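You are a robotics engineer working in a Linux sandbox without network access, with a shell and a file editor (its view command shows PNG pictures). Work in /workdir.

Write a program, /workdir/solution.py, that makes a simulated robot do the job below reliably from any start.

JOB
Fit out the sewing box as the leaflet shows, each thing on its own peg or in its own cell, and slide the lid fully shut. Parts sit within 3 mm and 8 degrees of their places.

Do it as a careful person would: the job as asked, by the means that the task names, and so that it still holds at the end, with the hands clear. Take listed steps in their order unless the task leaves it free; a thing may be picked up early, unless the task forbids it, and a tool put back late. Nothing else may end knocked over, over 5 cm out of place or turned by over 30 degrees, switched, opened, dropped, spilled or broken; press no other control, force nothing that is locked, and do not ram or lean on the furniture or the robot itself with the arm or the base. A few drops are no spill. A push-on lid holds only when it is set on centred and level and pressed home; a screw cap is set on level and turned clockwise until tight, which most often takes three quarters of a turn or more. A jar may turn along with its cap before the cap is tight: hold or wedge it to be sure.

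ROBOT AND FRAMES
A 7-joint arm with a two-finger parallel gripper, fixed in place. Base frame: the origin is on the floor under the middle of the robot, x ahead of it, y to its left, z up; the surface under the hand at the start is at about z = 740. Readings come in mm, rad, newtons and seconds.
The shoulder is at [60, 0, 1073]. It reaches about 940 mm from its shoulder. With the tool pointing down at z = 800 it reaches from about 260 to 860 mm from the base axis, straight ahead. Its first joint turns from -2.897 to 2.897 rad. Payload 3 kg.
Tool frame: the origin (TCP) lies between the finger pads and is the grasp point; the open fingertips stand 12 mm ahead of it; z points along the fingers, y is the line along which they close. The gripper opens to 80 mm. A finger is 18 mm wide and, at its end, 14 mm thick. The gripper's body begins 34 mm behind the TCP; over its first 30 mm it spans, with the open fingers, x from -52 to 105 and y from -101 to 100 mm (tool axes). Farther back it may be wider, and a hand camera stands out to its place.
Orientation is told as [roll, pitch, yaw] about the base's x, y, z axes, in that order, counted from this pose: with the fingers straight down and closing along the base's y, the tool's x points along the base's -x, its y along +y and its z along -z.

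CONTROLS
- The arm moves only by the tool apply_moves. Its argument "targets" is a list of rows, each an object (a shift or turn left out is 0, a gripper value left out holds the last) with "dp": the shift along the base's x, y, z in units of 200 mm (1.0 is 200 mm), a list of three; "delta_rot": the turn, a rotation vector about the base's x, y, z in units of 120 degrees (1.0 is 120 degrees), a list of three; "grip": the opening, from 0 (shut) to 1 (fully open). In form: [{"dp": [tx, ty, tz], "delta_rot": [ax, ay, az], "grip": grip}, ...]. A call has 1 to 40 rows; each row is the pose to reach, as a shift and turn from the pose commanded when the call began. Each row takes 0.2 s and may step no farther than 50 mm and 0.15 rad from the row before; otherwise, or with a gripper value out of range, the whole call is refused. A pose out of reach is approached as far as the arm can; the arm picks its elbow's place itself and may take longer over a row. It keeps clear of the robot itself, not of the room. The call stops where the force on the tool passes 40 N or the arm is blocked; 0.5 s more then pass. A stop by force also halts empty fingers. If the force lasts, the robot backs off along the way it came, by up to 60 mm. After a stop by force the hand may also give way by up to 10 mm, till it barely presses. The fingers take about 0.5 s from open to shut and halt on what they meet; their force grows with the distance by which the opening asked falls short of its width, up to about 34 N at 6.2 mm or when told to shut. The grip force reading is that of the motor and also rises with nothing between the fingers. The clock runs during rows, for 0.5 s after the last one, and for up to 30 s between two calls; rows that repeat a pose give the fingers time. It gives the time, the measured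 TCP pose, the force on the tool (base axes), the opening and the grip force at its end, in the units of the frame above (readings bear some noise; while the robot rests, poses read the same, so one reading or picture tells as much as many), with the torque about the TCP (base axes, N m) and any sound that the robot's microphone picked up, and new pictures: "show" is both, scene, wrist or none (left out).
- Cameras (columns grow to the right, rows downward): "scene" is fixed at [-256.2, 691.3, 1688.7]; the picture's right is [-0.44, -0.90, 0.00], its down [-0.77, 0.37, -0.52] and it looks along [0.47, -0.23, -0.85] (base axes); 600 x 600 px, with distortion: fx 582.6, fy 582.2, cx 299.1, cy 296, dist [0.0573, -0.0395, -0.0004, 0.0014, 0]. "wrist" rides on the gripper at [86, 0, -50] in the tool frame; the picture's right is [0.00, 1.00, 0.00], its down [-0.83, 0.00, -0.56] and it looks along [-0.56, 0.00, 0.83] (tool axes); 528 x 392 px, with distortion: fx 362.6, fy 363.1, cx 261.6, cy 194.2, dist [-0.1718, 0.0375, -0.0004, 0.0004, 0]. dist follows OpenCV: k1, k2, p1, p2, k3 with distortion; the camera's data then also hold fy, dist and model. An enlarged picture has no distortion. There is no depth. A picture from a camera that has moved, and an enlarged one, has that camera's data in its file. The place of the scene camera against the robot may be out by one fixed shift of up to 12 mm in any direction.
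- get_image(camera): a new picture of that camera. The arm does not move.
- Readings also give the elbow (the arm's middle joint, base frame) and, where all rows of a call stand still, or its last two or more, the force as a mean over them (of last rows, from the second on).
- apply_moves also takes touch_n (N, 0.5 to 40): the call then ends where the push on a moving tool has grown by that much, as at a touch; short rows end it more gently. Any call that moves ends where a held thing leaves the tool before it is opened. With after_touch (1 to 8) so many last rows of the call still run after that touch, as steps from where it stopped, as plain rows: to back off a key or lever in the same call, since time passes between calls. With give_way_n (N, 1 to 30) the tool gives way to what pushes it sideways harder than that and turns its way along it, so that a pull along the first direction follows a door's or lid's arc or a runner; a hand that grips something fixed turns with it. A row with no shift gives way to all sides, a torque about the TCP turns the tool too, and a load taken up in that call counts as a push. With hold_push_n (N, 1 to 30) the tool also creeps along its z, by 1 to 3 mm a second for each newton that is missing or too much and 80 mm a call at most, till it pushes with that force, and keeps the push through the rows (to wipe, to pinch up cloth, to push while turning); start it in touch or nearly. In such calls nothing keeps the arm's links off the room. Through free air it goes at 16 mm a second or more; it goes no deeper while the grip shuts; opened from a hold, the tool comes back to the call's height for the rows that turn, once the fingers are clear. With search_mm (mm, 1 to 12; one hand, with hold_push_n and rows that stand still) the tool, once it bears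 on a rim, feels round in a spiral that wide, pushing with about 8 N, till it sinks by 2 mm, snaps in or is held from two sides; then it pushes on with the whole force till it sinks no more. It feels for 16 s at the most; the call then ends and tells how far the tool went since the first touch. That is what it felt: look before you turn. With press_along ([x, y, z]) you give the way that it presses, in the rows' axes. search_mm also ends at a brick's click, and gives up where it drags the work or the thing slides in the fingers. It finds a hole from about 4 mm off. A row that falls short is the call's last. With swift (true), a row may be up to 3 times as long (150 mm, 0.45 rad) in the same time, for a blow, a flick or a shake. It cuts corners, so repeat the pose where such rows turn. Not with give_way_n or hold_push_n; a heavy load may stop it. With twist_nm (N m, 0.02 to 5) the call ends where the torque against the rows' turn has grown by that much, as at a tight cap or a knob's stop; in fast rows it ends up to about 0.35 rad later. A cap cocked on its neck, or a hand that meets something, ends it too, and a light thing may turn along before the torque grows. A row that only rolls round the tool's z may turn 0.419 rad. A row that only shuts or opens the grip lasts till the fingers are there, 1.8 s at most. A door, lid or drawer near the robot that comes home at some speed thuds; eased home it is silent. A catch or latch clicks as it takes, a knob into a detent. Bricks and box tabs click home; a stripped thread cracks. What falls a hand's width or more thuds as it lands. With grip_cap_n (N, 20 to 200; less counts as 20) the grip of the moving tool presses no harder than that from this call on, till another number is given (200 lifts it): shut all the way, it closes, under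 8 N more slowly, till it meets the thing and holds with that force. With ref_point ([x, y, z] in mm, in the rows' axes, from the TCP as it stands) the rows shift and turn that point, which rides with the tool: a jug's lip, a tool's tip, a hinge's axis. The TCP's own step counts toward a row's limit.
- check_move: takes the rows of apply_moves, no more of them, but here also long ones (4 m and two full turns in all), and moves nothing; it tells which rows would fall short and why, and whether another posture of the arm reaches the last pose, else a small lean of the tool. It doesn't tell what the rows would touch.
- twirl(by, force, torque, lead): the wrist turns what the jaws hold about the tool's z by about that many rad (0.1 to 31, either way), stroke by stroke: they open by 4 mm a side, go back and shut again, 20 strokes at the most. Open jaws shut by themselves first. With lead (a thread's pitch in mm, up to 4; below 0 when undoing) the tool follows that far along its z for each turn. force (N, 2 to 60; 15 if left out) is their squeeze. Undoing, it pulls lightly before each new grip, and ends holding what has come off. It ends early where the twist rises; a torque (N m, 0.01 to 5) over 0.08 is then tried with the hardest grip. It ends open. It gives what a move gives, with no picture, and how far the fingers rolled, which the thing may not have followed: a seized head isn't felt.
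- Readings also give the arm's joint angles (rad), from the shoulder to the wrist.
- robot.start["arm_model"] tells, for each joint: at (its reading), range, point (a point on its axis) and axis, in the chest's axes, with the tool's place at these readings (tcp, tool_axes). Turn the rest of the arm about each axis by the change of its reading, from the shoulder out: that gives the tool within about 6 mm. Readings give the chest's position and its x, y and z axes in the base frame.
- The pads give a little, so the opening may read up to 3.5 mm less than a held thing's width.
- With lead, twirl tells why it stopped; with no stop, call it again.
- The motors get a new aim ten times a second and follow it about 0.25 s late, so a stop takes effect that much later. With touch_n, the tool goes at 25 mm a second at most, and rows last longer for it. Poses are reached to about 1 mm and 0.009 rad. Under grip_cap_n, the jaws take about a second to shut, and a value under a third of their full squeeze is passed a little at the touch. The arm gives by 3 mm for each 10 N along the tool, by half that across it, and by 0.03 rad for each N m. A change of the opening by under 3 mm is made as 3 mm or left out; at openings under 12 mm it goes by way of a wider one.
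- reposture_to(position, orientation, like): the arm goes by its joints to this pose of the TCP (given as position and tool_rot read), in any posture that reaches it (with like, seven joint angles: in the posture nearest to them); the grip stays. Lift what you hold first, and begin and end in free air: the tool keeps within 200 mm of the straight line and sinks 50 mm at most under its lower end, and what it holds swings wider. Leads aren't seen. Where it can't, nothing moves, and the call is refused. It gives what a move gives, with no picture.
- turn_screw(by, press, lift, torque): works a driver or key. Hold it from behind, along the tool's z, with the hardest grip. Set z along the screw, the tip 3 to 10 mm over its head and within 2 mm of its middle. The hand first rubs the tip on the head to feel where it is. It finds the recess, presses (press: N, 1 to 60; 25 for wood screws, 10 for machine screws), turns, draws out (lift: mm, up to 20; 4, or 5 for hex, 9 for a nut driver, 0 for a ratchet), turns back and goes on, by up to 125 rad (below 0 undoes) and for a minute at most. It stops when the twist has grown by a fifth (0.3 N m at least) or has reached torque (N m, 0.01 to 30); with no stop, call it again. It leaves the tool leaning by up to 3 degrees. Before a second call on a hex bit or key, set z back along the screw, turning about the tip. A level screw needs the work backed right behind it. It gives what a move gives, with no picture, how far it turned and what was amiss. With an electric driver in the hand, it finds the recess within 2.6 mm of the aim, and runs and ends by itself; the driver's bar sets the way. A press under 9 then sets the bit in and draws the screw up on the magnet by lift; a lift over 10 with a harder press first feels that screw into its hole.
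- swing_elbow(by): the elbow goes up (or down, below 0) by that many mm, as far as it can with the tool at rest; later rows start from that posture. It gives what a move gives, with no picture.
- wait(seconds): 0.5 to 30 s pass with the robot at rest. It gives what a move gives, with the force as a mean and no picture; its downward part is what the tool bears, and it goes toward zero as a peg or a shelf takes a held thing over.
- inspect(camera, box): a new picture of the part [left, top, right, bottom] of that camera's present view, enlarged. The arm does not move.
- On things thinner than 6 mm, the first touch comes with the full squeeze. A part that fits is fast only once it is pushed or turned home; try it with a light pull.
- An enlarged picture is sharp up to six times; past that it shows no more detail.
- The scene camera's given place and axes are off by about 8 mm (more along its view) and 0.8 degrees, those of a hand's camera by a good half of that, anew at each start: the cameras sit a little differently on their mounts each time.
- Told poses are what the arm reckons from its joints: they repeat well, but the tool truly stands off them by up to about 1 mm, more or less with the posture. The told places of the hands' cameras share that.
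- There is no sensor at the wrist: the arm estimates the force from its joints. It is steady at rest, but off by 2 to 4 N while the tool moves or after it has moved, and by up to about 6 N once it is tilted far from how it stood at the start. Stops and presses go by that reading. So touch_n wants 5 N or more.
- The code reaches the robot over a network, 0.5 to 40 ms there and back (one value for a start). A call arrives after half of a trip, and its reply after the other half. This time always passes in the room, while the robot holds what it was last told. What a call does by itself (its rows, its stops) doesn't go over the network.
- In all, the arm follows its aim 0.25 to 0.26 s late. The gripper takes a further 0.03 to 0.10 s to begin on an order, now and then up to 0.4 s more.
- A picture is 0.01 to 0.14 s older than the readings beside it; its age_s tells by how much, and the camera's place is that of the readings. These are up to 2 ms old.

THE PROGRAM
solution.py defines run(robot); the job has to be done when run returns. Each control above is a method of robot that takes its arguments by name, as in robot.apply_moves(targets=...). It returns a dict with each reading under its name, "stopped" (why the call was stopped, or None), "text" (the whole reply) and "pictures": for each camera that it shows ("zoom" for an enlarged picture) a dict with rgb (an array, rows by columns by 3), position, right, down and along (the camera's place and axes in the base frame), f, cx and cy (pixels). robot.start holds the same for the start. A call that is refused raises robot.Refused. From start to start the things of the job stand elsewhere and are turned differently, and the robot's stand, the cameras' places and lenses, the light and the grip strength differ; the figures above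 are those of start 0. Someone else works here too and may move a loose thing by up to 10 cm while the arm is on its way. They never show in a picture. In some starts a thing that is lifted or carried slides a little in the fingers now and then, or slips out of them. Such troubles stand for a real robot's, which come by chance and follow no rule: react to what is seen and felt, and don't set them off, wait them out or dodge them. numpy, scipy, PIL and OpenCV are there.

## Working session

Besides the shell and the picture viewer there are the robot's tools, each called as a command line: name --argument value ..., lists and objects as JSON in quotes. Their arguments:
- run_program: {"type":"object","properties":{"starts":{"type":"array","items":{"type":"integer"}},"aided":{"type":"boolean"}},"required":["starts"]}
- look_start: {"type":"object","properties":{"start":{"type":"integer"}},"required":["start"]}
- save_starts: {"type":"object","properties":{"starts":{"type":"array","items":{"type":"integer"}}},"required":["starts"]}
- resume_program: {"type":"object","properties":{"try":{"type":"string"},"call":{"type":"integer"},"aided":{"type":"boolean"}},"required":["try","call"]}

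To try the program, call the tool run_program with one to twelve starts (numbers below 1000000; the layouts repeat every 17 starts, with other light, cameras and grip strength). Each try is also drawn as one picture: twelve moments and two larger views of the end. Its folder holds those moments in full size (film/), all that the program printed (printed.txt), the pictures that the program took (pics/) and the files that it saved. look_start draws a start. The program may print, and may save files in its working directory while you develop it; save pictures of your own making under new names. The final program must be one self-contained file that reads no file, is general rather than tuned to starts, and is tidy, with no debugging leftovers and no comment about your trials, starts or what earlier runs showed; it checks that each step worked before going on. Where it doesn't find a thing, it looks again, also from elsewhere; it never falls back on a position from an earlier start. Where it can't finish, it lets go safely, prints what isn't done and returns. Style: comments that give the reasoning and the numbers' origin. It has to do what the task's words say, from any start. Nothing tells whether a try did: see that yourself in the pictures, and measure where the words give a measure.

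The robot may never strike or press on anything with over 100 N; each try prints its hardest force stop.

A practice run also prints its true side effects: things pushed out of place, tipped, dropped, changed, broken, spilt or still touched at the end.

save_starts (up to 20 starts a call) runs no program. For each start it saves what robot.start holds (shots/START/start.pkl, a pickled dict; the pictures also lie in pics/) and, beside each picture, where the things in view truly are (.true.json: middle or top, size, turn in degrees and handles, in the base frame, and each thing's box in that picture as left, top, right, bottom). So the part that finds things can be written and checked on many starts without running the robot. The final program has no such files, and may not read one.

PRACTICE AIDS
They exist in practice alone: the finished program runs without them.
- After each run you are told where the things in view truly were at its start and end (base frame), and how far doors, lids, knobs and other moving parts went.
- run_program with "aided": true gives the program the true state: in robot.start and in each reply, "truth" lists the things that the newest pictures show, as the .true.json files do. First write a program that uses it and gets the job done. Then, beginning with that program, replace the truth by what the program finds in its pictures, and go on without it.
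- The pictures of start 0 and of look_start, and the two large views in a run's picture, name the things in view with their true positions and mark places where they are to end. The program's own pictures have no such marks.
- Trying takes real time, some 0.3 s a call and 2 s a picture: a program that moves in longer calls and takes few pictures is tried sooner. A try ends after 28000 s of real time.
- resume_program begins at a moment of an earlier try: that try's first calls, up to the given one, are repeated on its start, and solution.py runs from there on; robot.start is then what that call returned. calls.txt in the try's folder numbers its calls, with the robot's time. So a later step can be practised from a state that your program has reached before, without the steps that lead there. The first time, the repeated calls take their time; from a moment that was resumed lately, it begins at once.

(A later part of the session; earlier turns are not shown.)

```bash
cd /workdir && cat src/a_head.py src/b_shapes.py
```

```text
"""Fit out the sewing box as its leaflet shows and slide the lid shut.

Every thing is known by its shape.  The wrist camera is first calibrated on
the box; then each part is found by colour and outline, taken, measured again
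in the fingers, and set in.  A part that lies on its side or too far out is
first stood up on a free spot of the board.  After each step a new picture has
to show the part in its place, or the step is done again.

Lengths are in mm and poses are 4 x 4 matrices.  Sizes are those of the kit's
parts, measured in enlarged pictures.
"""
import contextlib
import itertools
from functools import cached_property, lru_cache

import cv2
import numpy as np
from numpy.linalg import inv, norm
from scipy.spatial.transform import Rotation

X, Y, Z = np.eye(3)
DOWN = np.diag([-1.0, 1, -1, 1])        # the tool's axes when its orientation reads zero
TIP = 12.0                              # the fingertips stand so far ahead of the TCP
RANDOM = np.random.default_rng(0)


# ---------------------------------------------------------------- geometry

def shift(x=0.0, y=0.0, z=0.0):
    pose = np.eye(4)
    pose[:3, 3] = x, y, z
    return pose


def turn(axis, degrees):
    pose = np.eye(4)
    pose[:3, :3] = Rotation.from_rotvec(np.radians(degrees) * axis).as_matrix()
    return pose


def frame(x_axis, y_axis, z_axis, origin):
    """A pose from its axes, which are squared up as they may be rounded."""
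    pose = shift(*origin)
    pose[:3, :3] = Rotation.from_matrix(np.c_[x_axis, y_axis, z_axis]).as_matrix()
    return pose


def carry(pose, points):
    return np.asarray(points, float) @ pose[:3, :3].T + pose[:3, 3]


def nudge(pose, step, about):
    """The pose shifted by step[:3] and turned by step[3:] (rad) about a point."""
    move = np.eye(4)
    move[:3, :3] = Rotation.from_rotvec(step[3:]).as_matrix()
    move[:3, 3] = about + step[:3] - move[:3, :3] @ about
    return move @ pose


def unit(v):
    v = np.asarray(v, float)
    return v / (norm(v, axis=-1, keepdims=True) + 1e-12)


def rotvec(start, end):
    return Rotation.from_matrix(end[:3, :3] @ start[:3, :3].T).as_rotvec()


def angle(a, b):
    return np.degrees(np.arccos(np.clip(unit(a) @ unit(b), -1, 1)))


def heading(v):
    return np.degrees(np.arctan2(v[1], v[0]))


def wrap(degrees):
    return (degrees + 180) % 360 - 180


def ramp(values, zero, one):
    return np.clip((values - zero) / (one - zero), 0, 1)


def grid(*axes):
    return np.stack(np.meshgrid(*axes, indexing="ij"), -1).reshape(-1, len(axes))


# ------------------------------------------------------------------ shapes

class Shape:
    """A thing as bricks and turned bodies, with z = 0 at its foot and z up.

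    Edges are kept as samples: point, direction, the normals of the two faces
    that meet there, and whether the edge shows when both faces do.
    """

    def __init__(self, step):
        self.step = step
        self.edges = np.zeros((0, 13))
        self.flanks = np.zeros((0, 5))      # x, y, radius, z, slope on turned bodies
        self.solids = np.zeros((0, 7))      # low corner, high corner, 1 if round

    def line(self, a, b, face, other, sharp=True):
        a, b = np.array(a, float), np.array(b, float)
        count = max(1, round(norm(b - a) / self.step))
        points = a + np.outer((np.arange(count) + 0.5) / count, b - a)
        rest = np.tile(np.r_[unit(b - a), face, other, sharp], (count, 1))
        self.edges = np.vstack([self.edges, np.c_[points, rest]])
        return self

    def ring(self, radius, z, at=(0, 0), face=(0, 1), other=(0, 1), sharp=True):
        """A circle; its faces' normals are given as (outward, upward)."""
        count = max(10, round(2 * np.pi * radius / self.step))
        t = np.arange(count) * 2 * np.pi / count
        out = np.c_[np.cos(t), np.sin(t), 0 * t]
        samples = np.c_[radius * out + [*at, z], np.cross(Z, out), face[0] * out + face[1] * Z,
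                        other[0] * out + other[1] * Z, np.full(count, sharp)]
        self.edges = np.vstack([self.edges, samples])
        return self

    def solid(self, xs, ys, zs, is_round=False):
        spans = np.sort([xs, ys, zs])
        self.solids = np.vstack([self.solids, np.r_[spans[:, 0], spans[:, 1], is_round]])
        return self

    def brick(self, xs, ys, zs):
        spans, axes = np.sort([xs, ys, zs]).astype(float), np.eye(3)
        for i, p, q in itertools.product(range(3), (0, 1), (0, 1)):
            j, k = (i + 1) % 3, (i + 2) % 3
            base = spans[j, p] * axes[j] + spans[k, q] * axes[k]
            self.line(base + spans[i, 0] * axes[i], base + spans[i, 1] * axes[i],
                      (2 * p - 1) * axes[j], (2 * q - 1) * axes[k])
        return self.solid(xs, ys, zs)

    def rib(self, place, foot, top):
        """One side of a groove for a divider; place(across, out, z) tells where it stands."""
        origin = np.array(place(0, 0, 0))
        across, out = place(1, 0, 0) - origin, place(0, 1, 0) - origin
        section = [(2.85, foot), (6.75, foot), (6.75, top), (4.3, top), (2.85, top - 4)]
        faces = [-Z, across, Z, unit(1.45 * Z - 4 * across), -across]
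        for i, (a, z) in enumerate(section):
            b, next_z = section[(i + 1) % 5]
            self.line(place(a, 5, z), place(b, 5, next_z), out, faces[i])
            self.line(place(a, 0, z), place(a, 5, z), faces[i - 1], faces[i], i < 4)
        for a, z in ((2.85, top - 4), (4.3, top)):
            self.solid(*np.c_[place(a, 0, foot), place(6.75, 5, z)])
        return self

    def lathe(self, profile, at=(0, 0), smooth=()):
        """A turned body from (radius, z) points, foot first; smooth ones are no creases."""
        faces = [(0, -1)]
        for (r0, z0), (r1, z1) in itertools.pairwise(profile):
            faces.append(unit([z1 - z0, r0 - r1]))
            if z1 > z0:
                count = max(1, round((z1 - z0) / self.step))
                self.flanks = np.vstack([self.flanks] + [
                    [*at, r0 + t * (r1 - r0), z0 + t * (z1 - z0), (r1 - r0) / (z1 - z0)]
                    for t in (np.arange(count) + 0.5) / count])
                r = min(r0, r1)
                self.solid((at[0] - r, at[0] + r), (at[1] - r, at[1] + r), (z0, z1), True)
        faces.append((0, 1))
        for i, (radius, z) in enumerate(profile):
            self.ring(radius, z, at, faces[i], faces[i + 1], i not in smooth)
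        return self

    @cached_property
    def middle(self):
        return (self.solids[:, :3].min(0) + self.solids[:, 3:6].max(0)) / 2

    @cached_property
    def radius(self):
        return norm(self.solids[:, 3:6].max(0) - self.middle)

    @cached_property
    def core(self):
        """Points well inside, which show the thing's colour from every side."""
        sizes = self.solids[:, 3:6] - self.solids[:, :3]
        picks = RANDOM.choice(len(sizes), 400, p=sizes.prod(1) / sizes.prod(1).sum())
        room = np.maximum(sizes[picks] / 2 - 1.5, 0)
        room[:, :2] *= np.where(self.solids[picks, 6:] > 0, 0.7, 1)
        return self.solids[picks, :3] + sizes[picks] / 2 + room * RANDOM.uniform(-1, 1, (400, 3))

    @cached_property
    def skin(self):
        """About 60 points spread over its surface, for testing the room round it."""
        bricks = [grid(*np.linspace(s[:3], s[3:6], 3).T) for s in self.solids if not s[6]]
        points = np.vstack([self.edges[:, :3], *bricks])
        picks = [points[0]]
        while len(picks) < 60:
            picks.append(points[norm(points[:, None] - picks, axis=2).min(1).argmax()])
        return np.array(picks)

    def distance(self, points, most):
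        """How far each point is from the shape (below 0 inside it), up to most."""
        gaps = np.full(len(points), float(most))
        low, high = self.solids[:, :3] - most, self.solids[:, 3:6] + most
        near = np.nonzero(((points > low.min(0)) & (points < high.max(0))).all(1))[0]
        if not len(near):
            return gaps
        x, y, z = points[near].T
        close = ((low < points[near].max(0)) & (high > points[near].min(0))).all(1)
        for x0, y0, z0, x1, y1, z1, is_round in self.solids[close]:
            a, b, c = np.maximum(x0 - x, x - x1), np.maximum(y0 - y, y - y1), np.maximum(z0 - z, z - z1)
            if is_round:
                a, b = np.hypot(x - (x0 + x1) / 2, y - (y0 + y1) / 2) - (x1 - x0) / 2, -np.inf
            outside = np.sqrt(sum(np.maximum(d, 0) ** 2 for d in (a, b, c)))
            gaps[near] = np.minimum(gaps[near], outside + np.minimum(np.maximum(np.maximum(a, b), c), 0))
        return gaps

    @lru_cache(maxsize=3000)
    def sketch(self, direction):
        """A few samples of the outline from a rounded direction, for a quick search."""
        points, ways, _ = self.outline(self.middle + 300 * unit(direction))
        few = RANDOM.permutation(len(points))[:int(60 + self.radius)]
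        return np.array([points[few], points[few] + 0.1 * ways[few]])

    def spans(self, points, ways, skin):
        """Where each line enters and leaves each solid, shrunk by skin."""
        low, high = self.solids[:, :3] + skin, self.solids[:, 3:6] - skin
        ways = np.where(abs(ways) < 1e-6, 1e-6, ways)
        enter, leave = -np.inf, np.inf
        for i in range(3):
            a = (low[:, i] - points[:, i, None]) / ways[:, i, None]
            b = (high[:, i] - points[:, i, None]) / ways[:, i, None]
            enter, leave = np.maximum(enter, np.minimum(a, b)), np.minimum(leave, np.maximum(a, b))
        turned = self.solids[:, 6] > 0
        if turned.any():
            off = points[:, None, :2] - (low + high)[turned, :2] / 2
            a = (ways[:, :2] ** 2).sum(1)[:, None]
            b = (off * ways[:, None, :2]).sum(2)
            c = (off ** 2).sum(2) - ((high - low)[turned, 0] / 2) ** 2
            root = np.sqrt(np.maximum(b * b - a * c, 0))
            enter[:, turned] = np.maximum(enter[:, turned], (-b - root) / a)
            leave[:, turned] = np.minimum(leave[:, turned], (-b + root) / a)
        return enter, leave

    def hides(self, points, eye, skin=0.15):
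        enter, leave = self.spans(points, unit(eye - points), skin)
        reach = norm(eye - points, axis=1)[:, None]
        return ((leave > enter + 1e-6) & (leave > 0.6) & (enter < reach)).any(1)

    def outline(self, eye):
        """The edges seen from eye: points, directions, and outward normals,
        which are zero except on the outer contour."""
        e = self.edges
        sight = eye - e[:, :3]
        front, other = (e[:, 6:9] * sight).sum(1) > 0, (e[:, 9:12] * sight).sum(1) > 0
        rows = np.c_[e[:, :6], (e[:, 6:9] + e[:, 9:12]) * (front != other)[:, None]]
        rows = [rows[(front != other) | (front & (e[:, 12] > 0))]]
        # A turned body's contour runs where its surface is edge-on to the eye.
        x, y, r, z, slope = self.flanks.T
        cosine = (r + slope * (eye[2] - z)) / (np.hypot(eye[0] - x, eye[1] - y) + 1e-9)
        for side in (-1, 1):
            t = np.arctan2(eye[1] - y, eye[0] - x) + side * np.arccos(np.clip(cosine, -1, 1))
            c, s = np.cos(t), np.sin(t)
            along = unit(np.c_[slope * c, slope * s, np.ones_like(t)])
            rows.append(np.c_[x + r * c, y + r * s, z, along, c, s, -slope][abs(cosine) < 1])
        rows = np.vstack(rows)
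        enter, leave = self.spans(rows[:, :3], unit(eye - rows[:, :3]), 0.15)
        crossed = leave > enter + 1e-6
        rows[crossed.any(1), 6:] = 0
        rows = rows[~(crossed & (leave > 0.6)).any(1)]
        return rows[:, :3], rows[:, 3:6], rows[:, 6:]


# The box's own frame: x toward the open end, y toward the pegs at the back.
FLOOR, SILL, RIM = 6.0, 49.5, 59.0
PEG_XS, PEG_Y, POST_X, POST_SEAT, PEG_TOP = (-84, -42, 0, 42), 43.0, 84.0, 22.0, 33.7
LONG_Y, SHORT_X, CELL_X, CELL_Y, DIVIDER_HEIGHT = 15.0, 37.0, 74.75, -27.5, 34.0
PINS, BLOCK_TOP, PIN_TOP = [(x, y) for y in (19, -19) for x in (-15.5, 15.5)], 17.0, 29.0
KNOB_X, LID_HALF, MOUTH_X, GROOVE_LENGTH = 48.0, 115.5, 118.0, 232.0
TABLE, BOARD_HALF, BOARD_HEIGHT = 740.0, (360.0, 185.0), 9.0
SLOT_XS, SLOT_FLOOR, SHORT_HALF, LONG_HALF = (-50, 0, 50), 6.0, 39.5, 109.5


def box_shape():
    box = Shape(3.0)
    for s in (-1, 1):
        box.line((-118, s * 75.5, RIM), (118, s * 75.5, RIM), Z, s * Y)
        box.line((-110, s * 67.5, RIM), (118, s * 67.5, RIM), Z, -s * Y)
        box.line((-110, s * 67.5, FLOOR), (110, s * 67.5, FLOOR), Z, -s * Y)
        box.line((s * 110, -67.5, FLOOR), (s * 110, 67.5, FLOOR), Z, -s * X)
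        box.line((-118, s * 75.5, 0), (118, s * 75.5, 0), -Z, s * Y)
        box.line((s * 118, -75.5, 0), (s * 118, 75.5, 0), -Z, s * X)
        box.line((118, s * 67.5, RIM), (118, s * 75.5, RIM), Z, X)
        box.line((-114 + s * 4, -67.5, RIM), (-114 + s * 4, 67.5, RIM), Z, s * X)
        box.line((114 + s * 4, -67.5, SILL), (114 + s * 4, 67.5, SILL), Z, s * X)
        box.solid((-118, 118), (s * 67.5, s * 75.5), (0, RIM))
        box.solid((s * 110, s * 118), (-75.5, 75.5), (0, SILL if s > 0 else RIM))
        for t in (-1, 1):
            box.line((t * 118, s * 75.5, 0), (t * 118, s * 75.5, SILL), t * X, s * Y, False)
            box.rib(lambda across, out, z, s=s, t=t: (s * (110 - out), LONG_Y + t * across, z), FLOOR, 39.5)
            box.rib(lambda across, out, z, s=s, t=t: (s * SHORT_X + t * across, out - 67.5, z), FLOOR, 39.5)
    for x in PEG_XS:
        box.lathe([(3, FLOOR), (3, PEG_TOP - 3), (1.8, PEG_TOP)], (x, PEG_Y), smooth=(1,))
    box.lathe([(11, FLOOR), (11, POST_SEAT), (5.5, POST_SEAT), (5.5, 32), (3.5, 36)],
              (POST_X, PEG_Y), smooth=(3,))
    return box.solid((-118, 118), (-75.5, 75.5), (0, FLOOR))


def spool_shape(flange, thread, height, lip, bore):
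    spool = Shape(1.5).lathe([(flange, 0), (flange, lip), (thread, lip), (thread, height - lip),
                              (flange, height - lip), (flange, height)], smooth=(1, 2, 3, 4))
    return spool.ring(bore, height).ring(bore, 0, face=(0, -1), other=(0, -1))


def divider_shape(half, ribs):
    """A 5 mm plate bevelled all round; rib pairs on its -y face open in a funnel at the top."""
    divider, top = Shape(2.5), DIVIDER_HEIGHT
    for s, t in itertools.product((-1, 1), repeat=2):
        z, bevel, corner = top / 2 * (1 + t), unit([0, s * 2.3, t * 0.9]), unit([t, s, 0])
        divider.line((-half, s * 1.6, z), (half, s * 1.6, z), t * Z, bevel)
        divider.line((-half, s * 2.5, z - t * 2.3), (half, s * 2.5, z - t * 2.3), bevel, s * Y)
        divider.line((t * half, s * 1.6, 1), (t * half, s * 1.6, top - 1), t * X, corner, False)
        divider.line((t * (half - 0.9), s * 2.5, 1), (t * (half - 0.9), s * 2.5, top - 1), corner, s * Y, False)
    divider.solid((0.9 - half, half - 0.9), (-2.5, 2.5), (2.3, top - 2.3))
    divider.solid((-half, half), (-1.6, 1.6), (0, top))
    # Seen edge-on, only the four corners tell where it is: they get close samples.
    divider.step = 0.7
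    for s, t in itertools.product((-1, 1), repeat=2):
        divider.line((s * half, -1.4, top / 2 * (1 + t)), (s * half, 1.4, top / 2 * (1 + t)), t * Z, s * X)
    divider.step = 1.5
    for x, side in itertools.product(ribs, (-1, 1)):
        divider.rib(lambda across, out, z, x=x, side=side: (x + side * across, -2.5 - out, z), 0, top - 0.5)
    return divider


def block_shape():
    block = Shape(2.0).brick((-28, 28), (-33, 33), (0, BLOCK_TOP))
    for pin in PINS:
        block.lathe([(2.6, BLOCK_TOP), (2.6, PIN_TOP - 2), (1.7, PIN_TOP)], pin, smooth=(1,))
    return block


def rack_shape():
    rack = Shape(3.0)
    ends = [-70] + [x + side * 3.4 for x in SLOT_XS for side in (-1, 1)] + [70]
    for xs in zip(ends[::2], ends[1::2]):
        rack.brick(xs, (-22, 22), (0, 18.3))
    return rack.solid((-70, 70), (-22, 22), (0, SLOT_FLOOR))


def lid_shape():
    """The clear plate hardly shows: strip and knob tell its pose."""
    lid = Shape(2.0).brick((107.7, LID_HALF), (-66.3, 66.3), (3, 10))
    lid.solid((-LID_HALF, LID_HALF), (-70.7, 70.7), (0, 3))
    return lid.lathe([(8.7, 3), (8.7, 11.4), (11.9, 11.4), (11.9, 22.1), (11, 23.4)],
                     (KNOB_X, 0), smooth=(1, 4))


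def board_shape():
    x, y = BOARD_HALF
    return Shape(1).solid((-x, x), (-y, y), (0, BOARD_HEIGHT))


def thimble_shape():
    thimble = Shape(1.2).lathe([(8.85, 0), (8.85, 3.2), (8.35, 3.2), (7.6, 16), (7, 19), (5, 20.8)],
                               smooth=(1, 2, 3, 4))
    return thimble.ring(7.3, 0, face=(0, -1), other=(0, -1))


def tape_shape():
    return Shape(2.0).lathe([(22, 0), (25, 3), (25, 15), (22, 18)]).ring(7, 18)


def cushion_shape():
    return Shape(2.0).lathe([(24.8, 0), (24.8, 13.7), (22, 13.7), (24.6, 19), (24.2, 24), (22, 29),
                             (16.5, 33), (8, 35.7)], smooth=(2, 3, 4, 5, 6, 7))
```

```bash
cd /workdir && cat src/c_vision.py
```

```text
# ---------------------------------------------------------------- pictures

# The wrist camera in the tool frame, from its told place beside the TCP's reading.
MOUNT = frame(Y, (-0.827, 0, -0.5622), (-0.5622, 0, 0.827), (86.2, 0, -50.5))

# Hue from, hue to (degrees) and least saturation, once the board is given its
# usual blue.  Taken from pictures of the kit, with room for shade and glare.
COLOURS = {
    "board": (192, 236, 0.17), "pink": (300, 346, 0.28), "orange": (5, 31, 0.60),
    "green": (100, 175, 0.30), "purple": (243, 290, 0.32), "brass": (20, 100, 0.35),
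    "yellow": (39, 62, 0.45), "red": (345, 372, 0.45), "wood": (20, 46, 0.17),
    "brown": (-25, 38, 0.20), "deep blue": (195, 230, 0.30),
}
BOARD_BLUE = np.array([0.725, 0.99, 1.32])
PLAN_HALF, PLAN_STEP = 1200, 2
MARGIN = 40     # px by which a picture grows all round as its distortion is taken out


def finger_shape(opening):
    """Pads, shanks and mounts of both fingers in the tool frame, a little oversize."""
    fingers = Shape(1)
    for s in (-1, 1):
        for low, high, top, bottom in ((-0.5, 16, -8, 13.5), (4, 22, -16, -8), (9, 28, -40, -16)):
            fingers.solid((-11, 11), (s * (opening / 2 + low), s * (opening / 2 + high)), (top, bottom))
    return fingers


@lru_cache(maxsize=2)
def lens_maps(fx, fy, cx, cy, dist, width, height):
    """Maps that take the distortion out."""
    told = np.array([[fx, 0, cx], [0, fy, cy], [0, 0, 1]])
    plain = np.array([[fx, 0, cx + MARGIN], [0, fx, cy + MARGIN], [0, 0, 1]])
    return cv2.initUndistortRectifyMap(told, np.array(dist), None, plain,
                                       (width + 2 * MARGIN, height + 2 * MARGIN), cv2.CV_32FC1)


def told_pose(picture):
    return frame(picture["right"], picture["down"], picture["along"], picture["position"])


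def sample(image, pixels):
    """The image's values at the nearest pixels."""
    u = np.clip(np.rint(pixels[..., 0]).astype(int), 0, image.shape[1] - 1)
    v = np.clip(np.rint(pixels[..., 1]).astype(int), 0, image.shape[0] - 1)
    return image[v, u]


def warmth(rgb):
    return (rgb[..., 0] + rgb[..., 1] - 2 * rgb[..., 2]) / (rgb[..., 0] + rgb[..., 1] + rgb[..., 2] + 10)


class Camera:
    """What has been learned about a camera: its mount's error, its colour cast,
    and how clearly it shows edges (1 for a good camera)."""

    def __init__(self):
        self.error = np.eye(4)
        self.clarity = 1.0
        self.gains = np.ones(3)
        self.table_warmth = 0.0

    def balance(self, pictures):
        pixels = np.vstack([p["rgb"][::4, ::4].reshape(-1, 3) for p in pictures]).astype(float)
        blue = pixels[(pixels[:, 2] > 1.25 * pixels[:, 0] + 5) & (pixels[:, 1] > pixels[:, 0])]
        if len(blue) > 200:
            tint = np.median(blue / blue.mean(1, keepdims=True), axis=0)
            self.gains = BOARD_BLUE / tint
        pixels *= self.gains
        pale = warmth(pixels[pixels.mean(1) > 80])
        if (abs(pale) < 0.06).sum() > 200:
            self.table_warmth = np.median(pale[abs(pale) < 0.06])


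class View:
    """One picture, free of distortion, with the pose that it was taken from."""

    def __init__(self, picture, camera, opening=None):
        self.camera = camera
        self.told = told_pose(picture)
        self.tool = self.told @ inv(MOUNT)
        self.fingers = None if opening is None else finger_shape(opening)
        self.f, self.centre = picture["f"], np.array([picture["cx"], picture["cy"]])
        self.rgb = picture["rgb"]
        height, width = self.rgb.shape[:2]
        rows, columns = np.indices((height, width))
        if "dist" in picture:
            columns, rows = lens_maps(self.f, picture["fy"], *self.centre, tuple(picture["dist"]),
                                      width, height)
            self.rgb = cv2.remap(self.rgb, columns, rows, cv2.INTER_CUBIC, borderMode=cv2.BORDER_REPLICATE)
            self.centre = self.centre + MARGIN
        self.valid = (columns > 2) & (columns < width - 3) & (rows > 2) & (rows < height - 3)
        self.valid[[0, -1]] = self.valid[:, [0, -1]] = False
        self.masks = {}

    @property
    def pose(self):
        return self.told @ self.camera.error

    @property
    def eye(self):
        return self.pose[:3, 3]

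    def project(self, points):
        pose = self.pose
        local = (points - pose[:3, 3]) @ pose[:3, :3]
        return self.f * local[..., :2] / np.maximum(local[..., 2:], 1) + self.centre

    def meet(self, pixels, z):
        """Where the lines of sight through these pixels reach height z."""
        rays = np.c_[(pixels - self.centre) / self.f, np.ones(len(pixels))] @ self.pose[:3, :3].T
        return self.eye + rays * (z - self.eye[2]) / np.minimum(rays[:, 2:], -1e-3)

    def scale(self, point):
        """Pixels per mm at a point."""
        return self.f / max((point - self.eye) @ self.pose[:3, 2], 20)

    def sees(self, points, cover=()):
        """Which points are in the picture and behind neither fingers nor cover."""
        seen = sample(self.valid, self.project(points))
        screens = [(thing.shape, thing.pose) for thing in cover]
        for shape, pose in screens + [(self.fingers, self.tool)] * bool(self.fingers):
            if not seen.any():
                break
            back = inv(pose)
            local, eye = carry(back, points[seen]), carry(back, self.eye)
            if shape is self.fingers or (norm(np.cross(unit(local - eye), shape.middle - eye), axis=1)
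                                         < shape.radius).any():
                seen[seen] = ~shape.hides(local, eye)
        return seen

    def from_above(self, image, z):
        """The image laid on the level z, as a plan of the robot's surroundings."""
        corners = np.float32([(0, 0), (400, 0), (400, 300), (0, 300)])
        onto = np.float32((self.meet(corners, z)[:, :2] + PLAN_HALF) / PLAN_STEP)
        size = (2 * PLAN_HALF // PLAN_STEP,) * 2
        return cv2.warpPerspective(image * self.valid, cv2.getPerspectiveTransform(corners, onto), size)

    @cached_property
    def tones(self):
        """The picture with the root taken, so that edges in shade count too."""
        return cv2.GaussianBlur(np.sqrt(self.rgb.astype(np.float32) + 4), (0, 0), 0.7)

    def mask(self, colour):
        """How much each pixel has this colour, from 0 to 255."""
        if colour not in self.masks:
            rgb = cv2.GaussianBlur(self.rgb, (0, 0), 0.8) * self.camera.gains.astype(np.float32)
            hue, saturation, _ = cv2.split(cv2.cvtColor(rgb, cv2.COLOR_RGB2HSV))
            if colour == "cream":
                # A bobbin is about 0.07 warmer than the table, wood 0.3 or more.
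                warmer = warmth(rgb) - self.camera.table_warmth
                share = ramp(warmer, 0.015, 0.04) * ramp(warmer, 0.27, 0.2)
                share *= 1 - self.plain_felt(share)
            else:
                low, high, least = COLOURS[colour]
                off = abs(wrap(hue - (low + high) / 2)) - (high - low) / 2
                share = ramp(off, 3, -3) * ramp(saturation, least - 0.06, least + 0.06)
            if colour == "brass":
                share = np.maximum(share, self.rgb[..., 1] > 235)       # it mirrors the lamps
            self.masks[colour] = (255 * share).astype(np.uint8)
        return self.masks[colour]

    def plain_felt(self, cream):
        """The felt in the box is cream too: patches wider than a bobbin, where their brightness is even."""
        size = 2 * round(15 * self.scale(self.meet(self.centre[None], TABLE)[0])) + 1
        felt = cv2.morphologyEx(cv2.medianBlur(np.uint8(cream > 0.5), 7), cv2.MORPH_OPEN, np.ones((size, size)))
        grey = cv2.GaussianBlur(self.rgb[..., 1], (0, 0), 1.2)
        return felt * ramp(abs(grey / (cv2.medianBlur(grey, size) + 0.5) - 1), 0.12, 0.06)

    @cached_property
    def plain_board(self):
        """Pixels well inside the board, whose printed grid is no edge of a thing."""
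        board = cv2.morphologyEx(self.mask("board"), cv2.MORPH_CLOSE, np.ones((3, 3)))
        return cv2.erode(board, np.ones((5, 5))) > 200

    @cached_property
    def grain(self):
        """Edge normals as complex numbers of twice their angle, for a quick search."""
        gx, gy = (cv2.Sobel(self.tones, cv2.CV_32F, *order, scale=1 / 8) for order in ((1, 0), (0, 1)))
        xx, yy, xy = (gx * gx).sum(2), (gy * gy).sum(2), (gx * gy).sum(2)
        power = xx + yy
        weight = ~self.plain_board / (power + 0.5 * cv2.GaussianBlur(power, (0, 0), 1.5) + 0.08)
        both = cv2.GaussianBlur(np.dstack([xx - yy, 2 * xy]) * weight[..., None], (0, 0), 1.0)
        return both.view(np.complex64)[..., 0]

    def edges_across(self, pixels, normals, reach, most):
        """The strongest edges within reach along each normal: offsets (px) and weights."""
        offsets = np.arange(-np.ceil(reach) - 1, np.ceil(reach) + 1.1, 0.5)
        spots = pixels[:, None] + normals[:, None] * offsets[:, None]
        aside = 1.3 * (normals @ [[0, 1], [-1, 0]])[:, None]
        left, middle, right = (cv2.remap(self.tones, (spots + s * aside).astype(np.float32), None,
                                         cv2.INTER_LINEAR, borderMode=cv2.BORDER_REPLICATE)
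                               for s in (-1, 0, 1))
        mean = (left + middle + right) / 3
        slope = norm(mean[:, 2:] - mean[:, :-2], axis=2)
        askew = norm(left - right, axis=2)[:, 2:-2] / 2.6
        before, peak, after = slope[:, :-2], slope[:, 1:-1], slope[:, 2:]
        where = offsets[2:-2] + 0.25 * (before - after) / np.minimum(before - 2 * peak + after, -1e-6)
        weight = peak ** 2 / (peak ** 2 + 4 * askew ** 2 + 0.05) * (0.6 + 0.4 * np.tanh(peak))
        weight *= (peak >= before) & (peak > after) & ~sample(self.plain_board, spots[:, 2:-2])
        best = np.argsort(-weight, axis=1)[:, :most]
        weight = np.take_along_axis(weight, best, 1)
        return np.where(weight > 0, np.take_along_axis(where, best, 1), 0), weight


# ------------------------------------------------------------ fitting poses

class Match:
    """A shape's outline in one view, with the picture's edges found near it."""

    def __init__(self, view, shape, pose, cover, reach):
        points, ways, outward = shape.outline(carry(inv(pose), view.eye))
        points, ways = carry(pose, points), ways @ pose[:3, :3].T
        pixels = view.project(points)
        tangents = view.project(points + 0.1 * ways) - pixels
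        centre = carry(pose, shape.middle)
        self.view, self.scale = view, view.scale(centre)
        keep = view.sees(points, cover) & (norm(tangents, axis=1) > 0.025 * self.scale)
        self.count = keep.sum()
        if not self.count:
            return
        self.pixels, self.points = pixels[keep], points[keep]
        normals = unit(tangents[keep]) @ [[0, 1], [-1, 0]]
        side = (view.project(self.points + 0.1 * outward[keep] @ pose[:3, :3].T) - self.pixels) * normals
        self.normals = normals
        self.outward = normals * np.sign(side.sum(1).round(6))[:, None]
        span = max(2.0, reach * self.scale)
        self.offsets, self.weights = view.edges_across(self.pixels, normals, span, 3 + int(span / 3))
        # How each sample moves along its normal (px) as the pose is nudged.
        axes = view.pose[:3, :3]
        local = (self.points - view.eye) @ axes
        pull = np.c_[normals, -(normals * local[:, :2]).sum(1) / local[:, 2]] * view.f / local[:, 2:]
        self.by_camera = -np.c_[pull, np.cross(local, pull)]
        pull = pull @ axes.T
        self.by_pose = np.c_[pull, np.cross(self.points - centre, pull)]

    def nearest(self, moved, width):
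        """Each sample's likeliest edge after moving so far: its offset and weight."""
        weights = self.weights * np.exp(-0.5 * ((self.offsets - moved[:, None]) / width) ** 2)
        best = np.arange(self.count), weights.argmax(1)
        return self.offsets[best], weights[best]

    def support(self):
        """For each sample, from 0 to 1, how clear an edge lies right on it."""
        return self.nearest(np.zeros(self.count), self.width(0.3))[1]

    def width(self, mm):
        return np.hypot(0.6, mm * self.scale)


def match_all(views, shape, pose, cover, reach):
    matches = [Match(view, shape, pose, cover, reach) for view in views]
    return [match for match in matches if match.count]


def best_step(matches, spread, reach):
    """The nudge that lays the outline best on the edges, by shrinking random search.

    Plain descent would catch on the wrong one of two parallel edges.
    """
    mean, root = np.zeros(6), np.eye(6)
    picks = [RANDOM.permutation(m.count)[:500 // len(matches)] for m in matches]
    for mm in reach * np.array([0.25, 0.18, 0.12, 0.08, 0.05, 0.04]):
        trials = mean + RANDOM.normal(size=(700, 6)) @ root.T
        score = -0.5 * (trials ** 2).sum(1)
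        for m, pick in zip(matches, picks):
            pitch = m.width(mm) / 2
            bins = np.arange(-reach * m.scale - 4, reach * m.scale + 4, pitch)
            near = np.exp(-0.125 * ((m.offsets[pick, None] - bins[:, None]) / pitch) ** 2)
            table = (m.weights[pick, None] * near).max(2)
            moved = trials @ (m.by_pose[pick] @ spread).T
            index = np.clip(np.rint((moved - bins[0]) / pitch).astype(int), 0, len(bins) - 1)
            score += table[np.arange(len(pick)), index].sum(1)
        elite = trials[np.argsort(-score)[:30]]
        mean, root = elite[:10].mean(0), np.linalg.cholesky(1.5 * np.cov(elite.T) + 1e-4 * np.eye(6))
    return spread @ mean


def spread_of(shifts, degrees, along=np.eye(3), about=np.eye(3), lever=np.zeros(3)):
    """How far a pose may be off, along three axes and about three, as a matrix.
    The lever runs from the point that the thing turns about to its middle."""
    spread = np.zeros((6, 6))
    spread[:3, :3], spread[3:, 3:] = along * shifts, about * np.radians(degrees)
    spread[:3, 3:] = np.cross(spread[3:, 3:].T, lever).T
    return spread


def refine(shape, pose, views, spread, cover=()):
    """The pose near the given one that fits the views' edges best."""
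    reach = min(16.0, 2.2 * max(norm(spread[:3], 2), shape.radius * norm(spread[3:], 2)))
    total = np.zeros(6)
    while reach > 2.5:
        matches = match_all(views, shape, pose, cover, reach)
        if not matches:
            return pose
        step = best_step(matches, spread * (1 if not total.any() else 0.3), reach)
        pose, total = nudge(pose, step, carry(pose, shape.middle)), total + step
        reach *= 0.3
    for mm in (0.6, 0.3, 0.2):
        matches = match_all(views, shape, pose, cover, 3 * mm)
        # Neighbouring samples err together, so each counts as good to 1.5 px only.
        prior = inv(spread @ spread.T) * 1.5 ** 2
        step = np.zeros(6)
        for _ in range(3):
            left, right = prior.copy(), -prior @ total
            for m in matches:
                offsets, weights = m.nearest(m.by_pose @ step, m.width(mm))
                left += m.by_pose.T * weights @ m.by_pose
                right += m.by_pose.T * weights @ offsets
            step = np.linalg.solve(left, right)
        pose, total = nudge(pose, step, carry(pose, shape.middle)), total + step
    return pose


def calibrate(camera, shape, pose, views, cover=()):
    """Learn the camera's error on its mount from a thing seen with the hand turned
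    in several ways; gives the thing's pose.  Each view is first fitted alone,
    because the error (up to about 10 mm and 0.8 degrees) puts them at odds."""
    alone = [refine(shape, pose, [view], spread_of(6, 1), cover) for view in views]
    prior = np.diag(np.r_[[30] * 3, [0.003, 0.003, 0.2], [10] * 3, [0.02] * 3] ** -2.0)
    for mm in (0.6, 0.6, 0.4, 0.3, 0.2):
        left, right, centre = prior.copy(), np.zeros(12), carry(pose, shape.middle)
        for view, own in zip(views, alone):
            for m in match_all([view], shape, own, cover, 3 * mm):
                offsets, weights = m.nearest(np.zeros(m.count), m.width(mm))
                offsets = offsets + m.by_pose @ np.r_[carry(own, shape.middle) - centre, rotvec(pose, own)]
                both = np.c_[m.by_pose, m.by_camera]
                left += both.T * weights @ both
                right += both.T * weights @ offsets
        step = np.linalg.solve(left, right)
        pose = nudge(pose, step[:6], centre)
        camera.error = camera.error @ nudge(np.eye(4), step[6:], np.zeros(3))
        alone = [refine(shape, pose, [view], spread_of(1, 0.2), cover) for view in views]
    return pose
```

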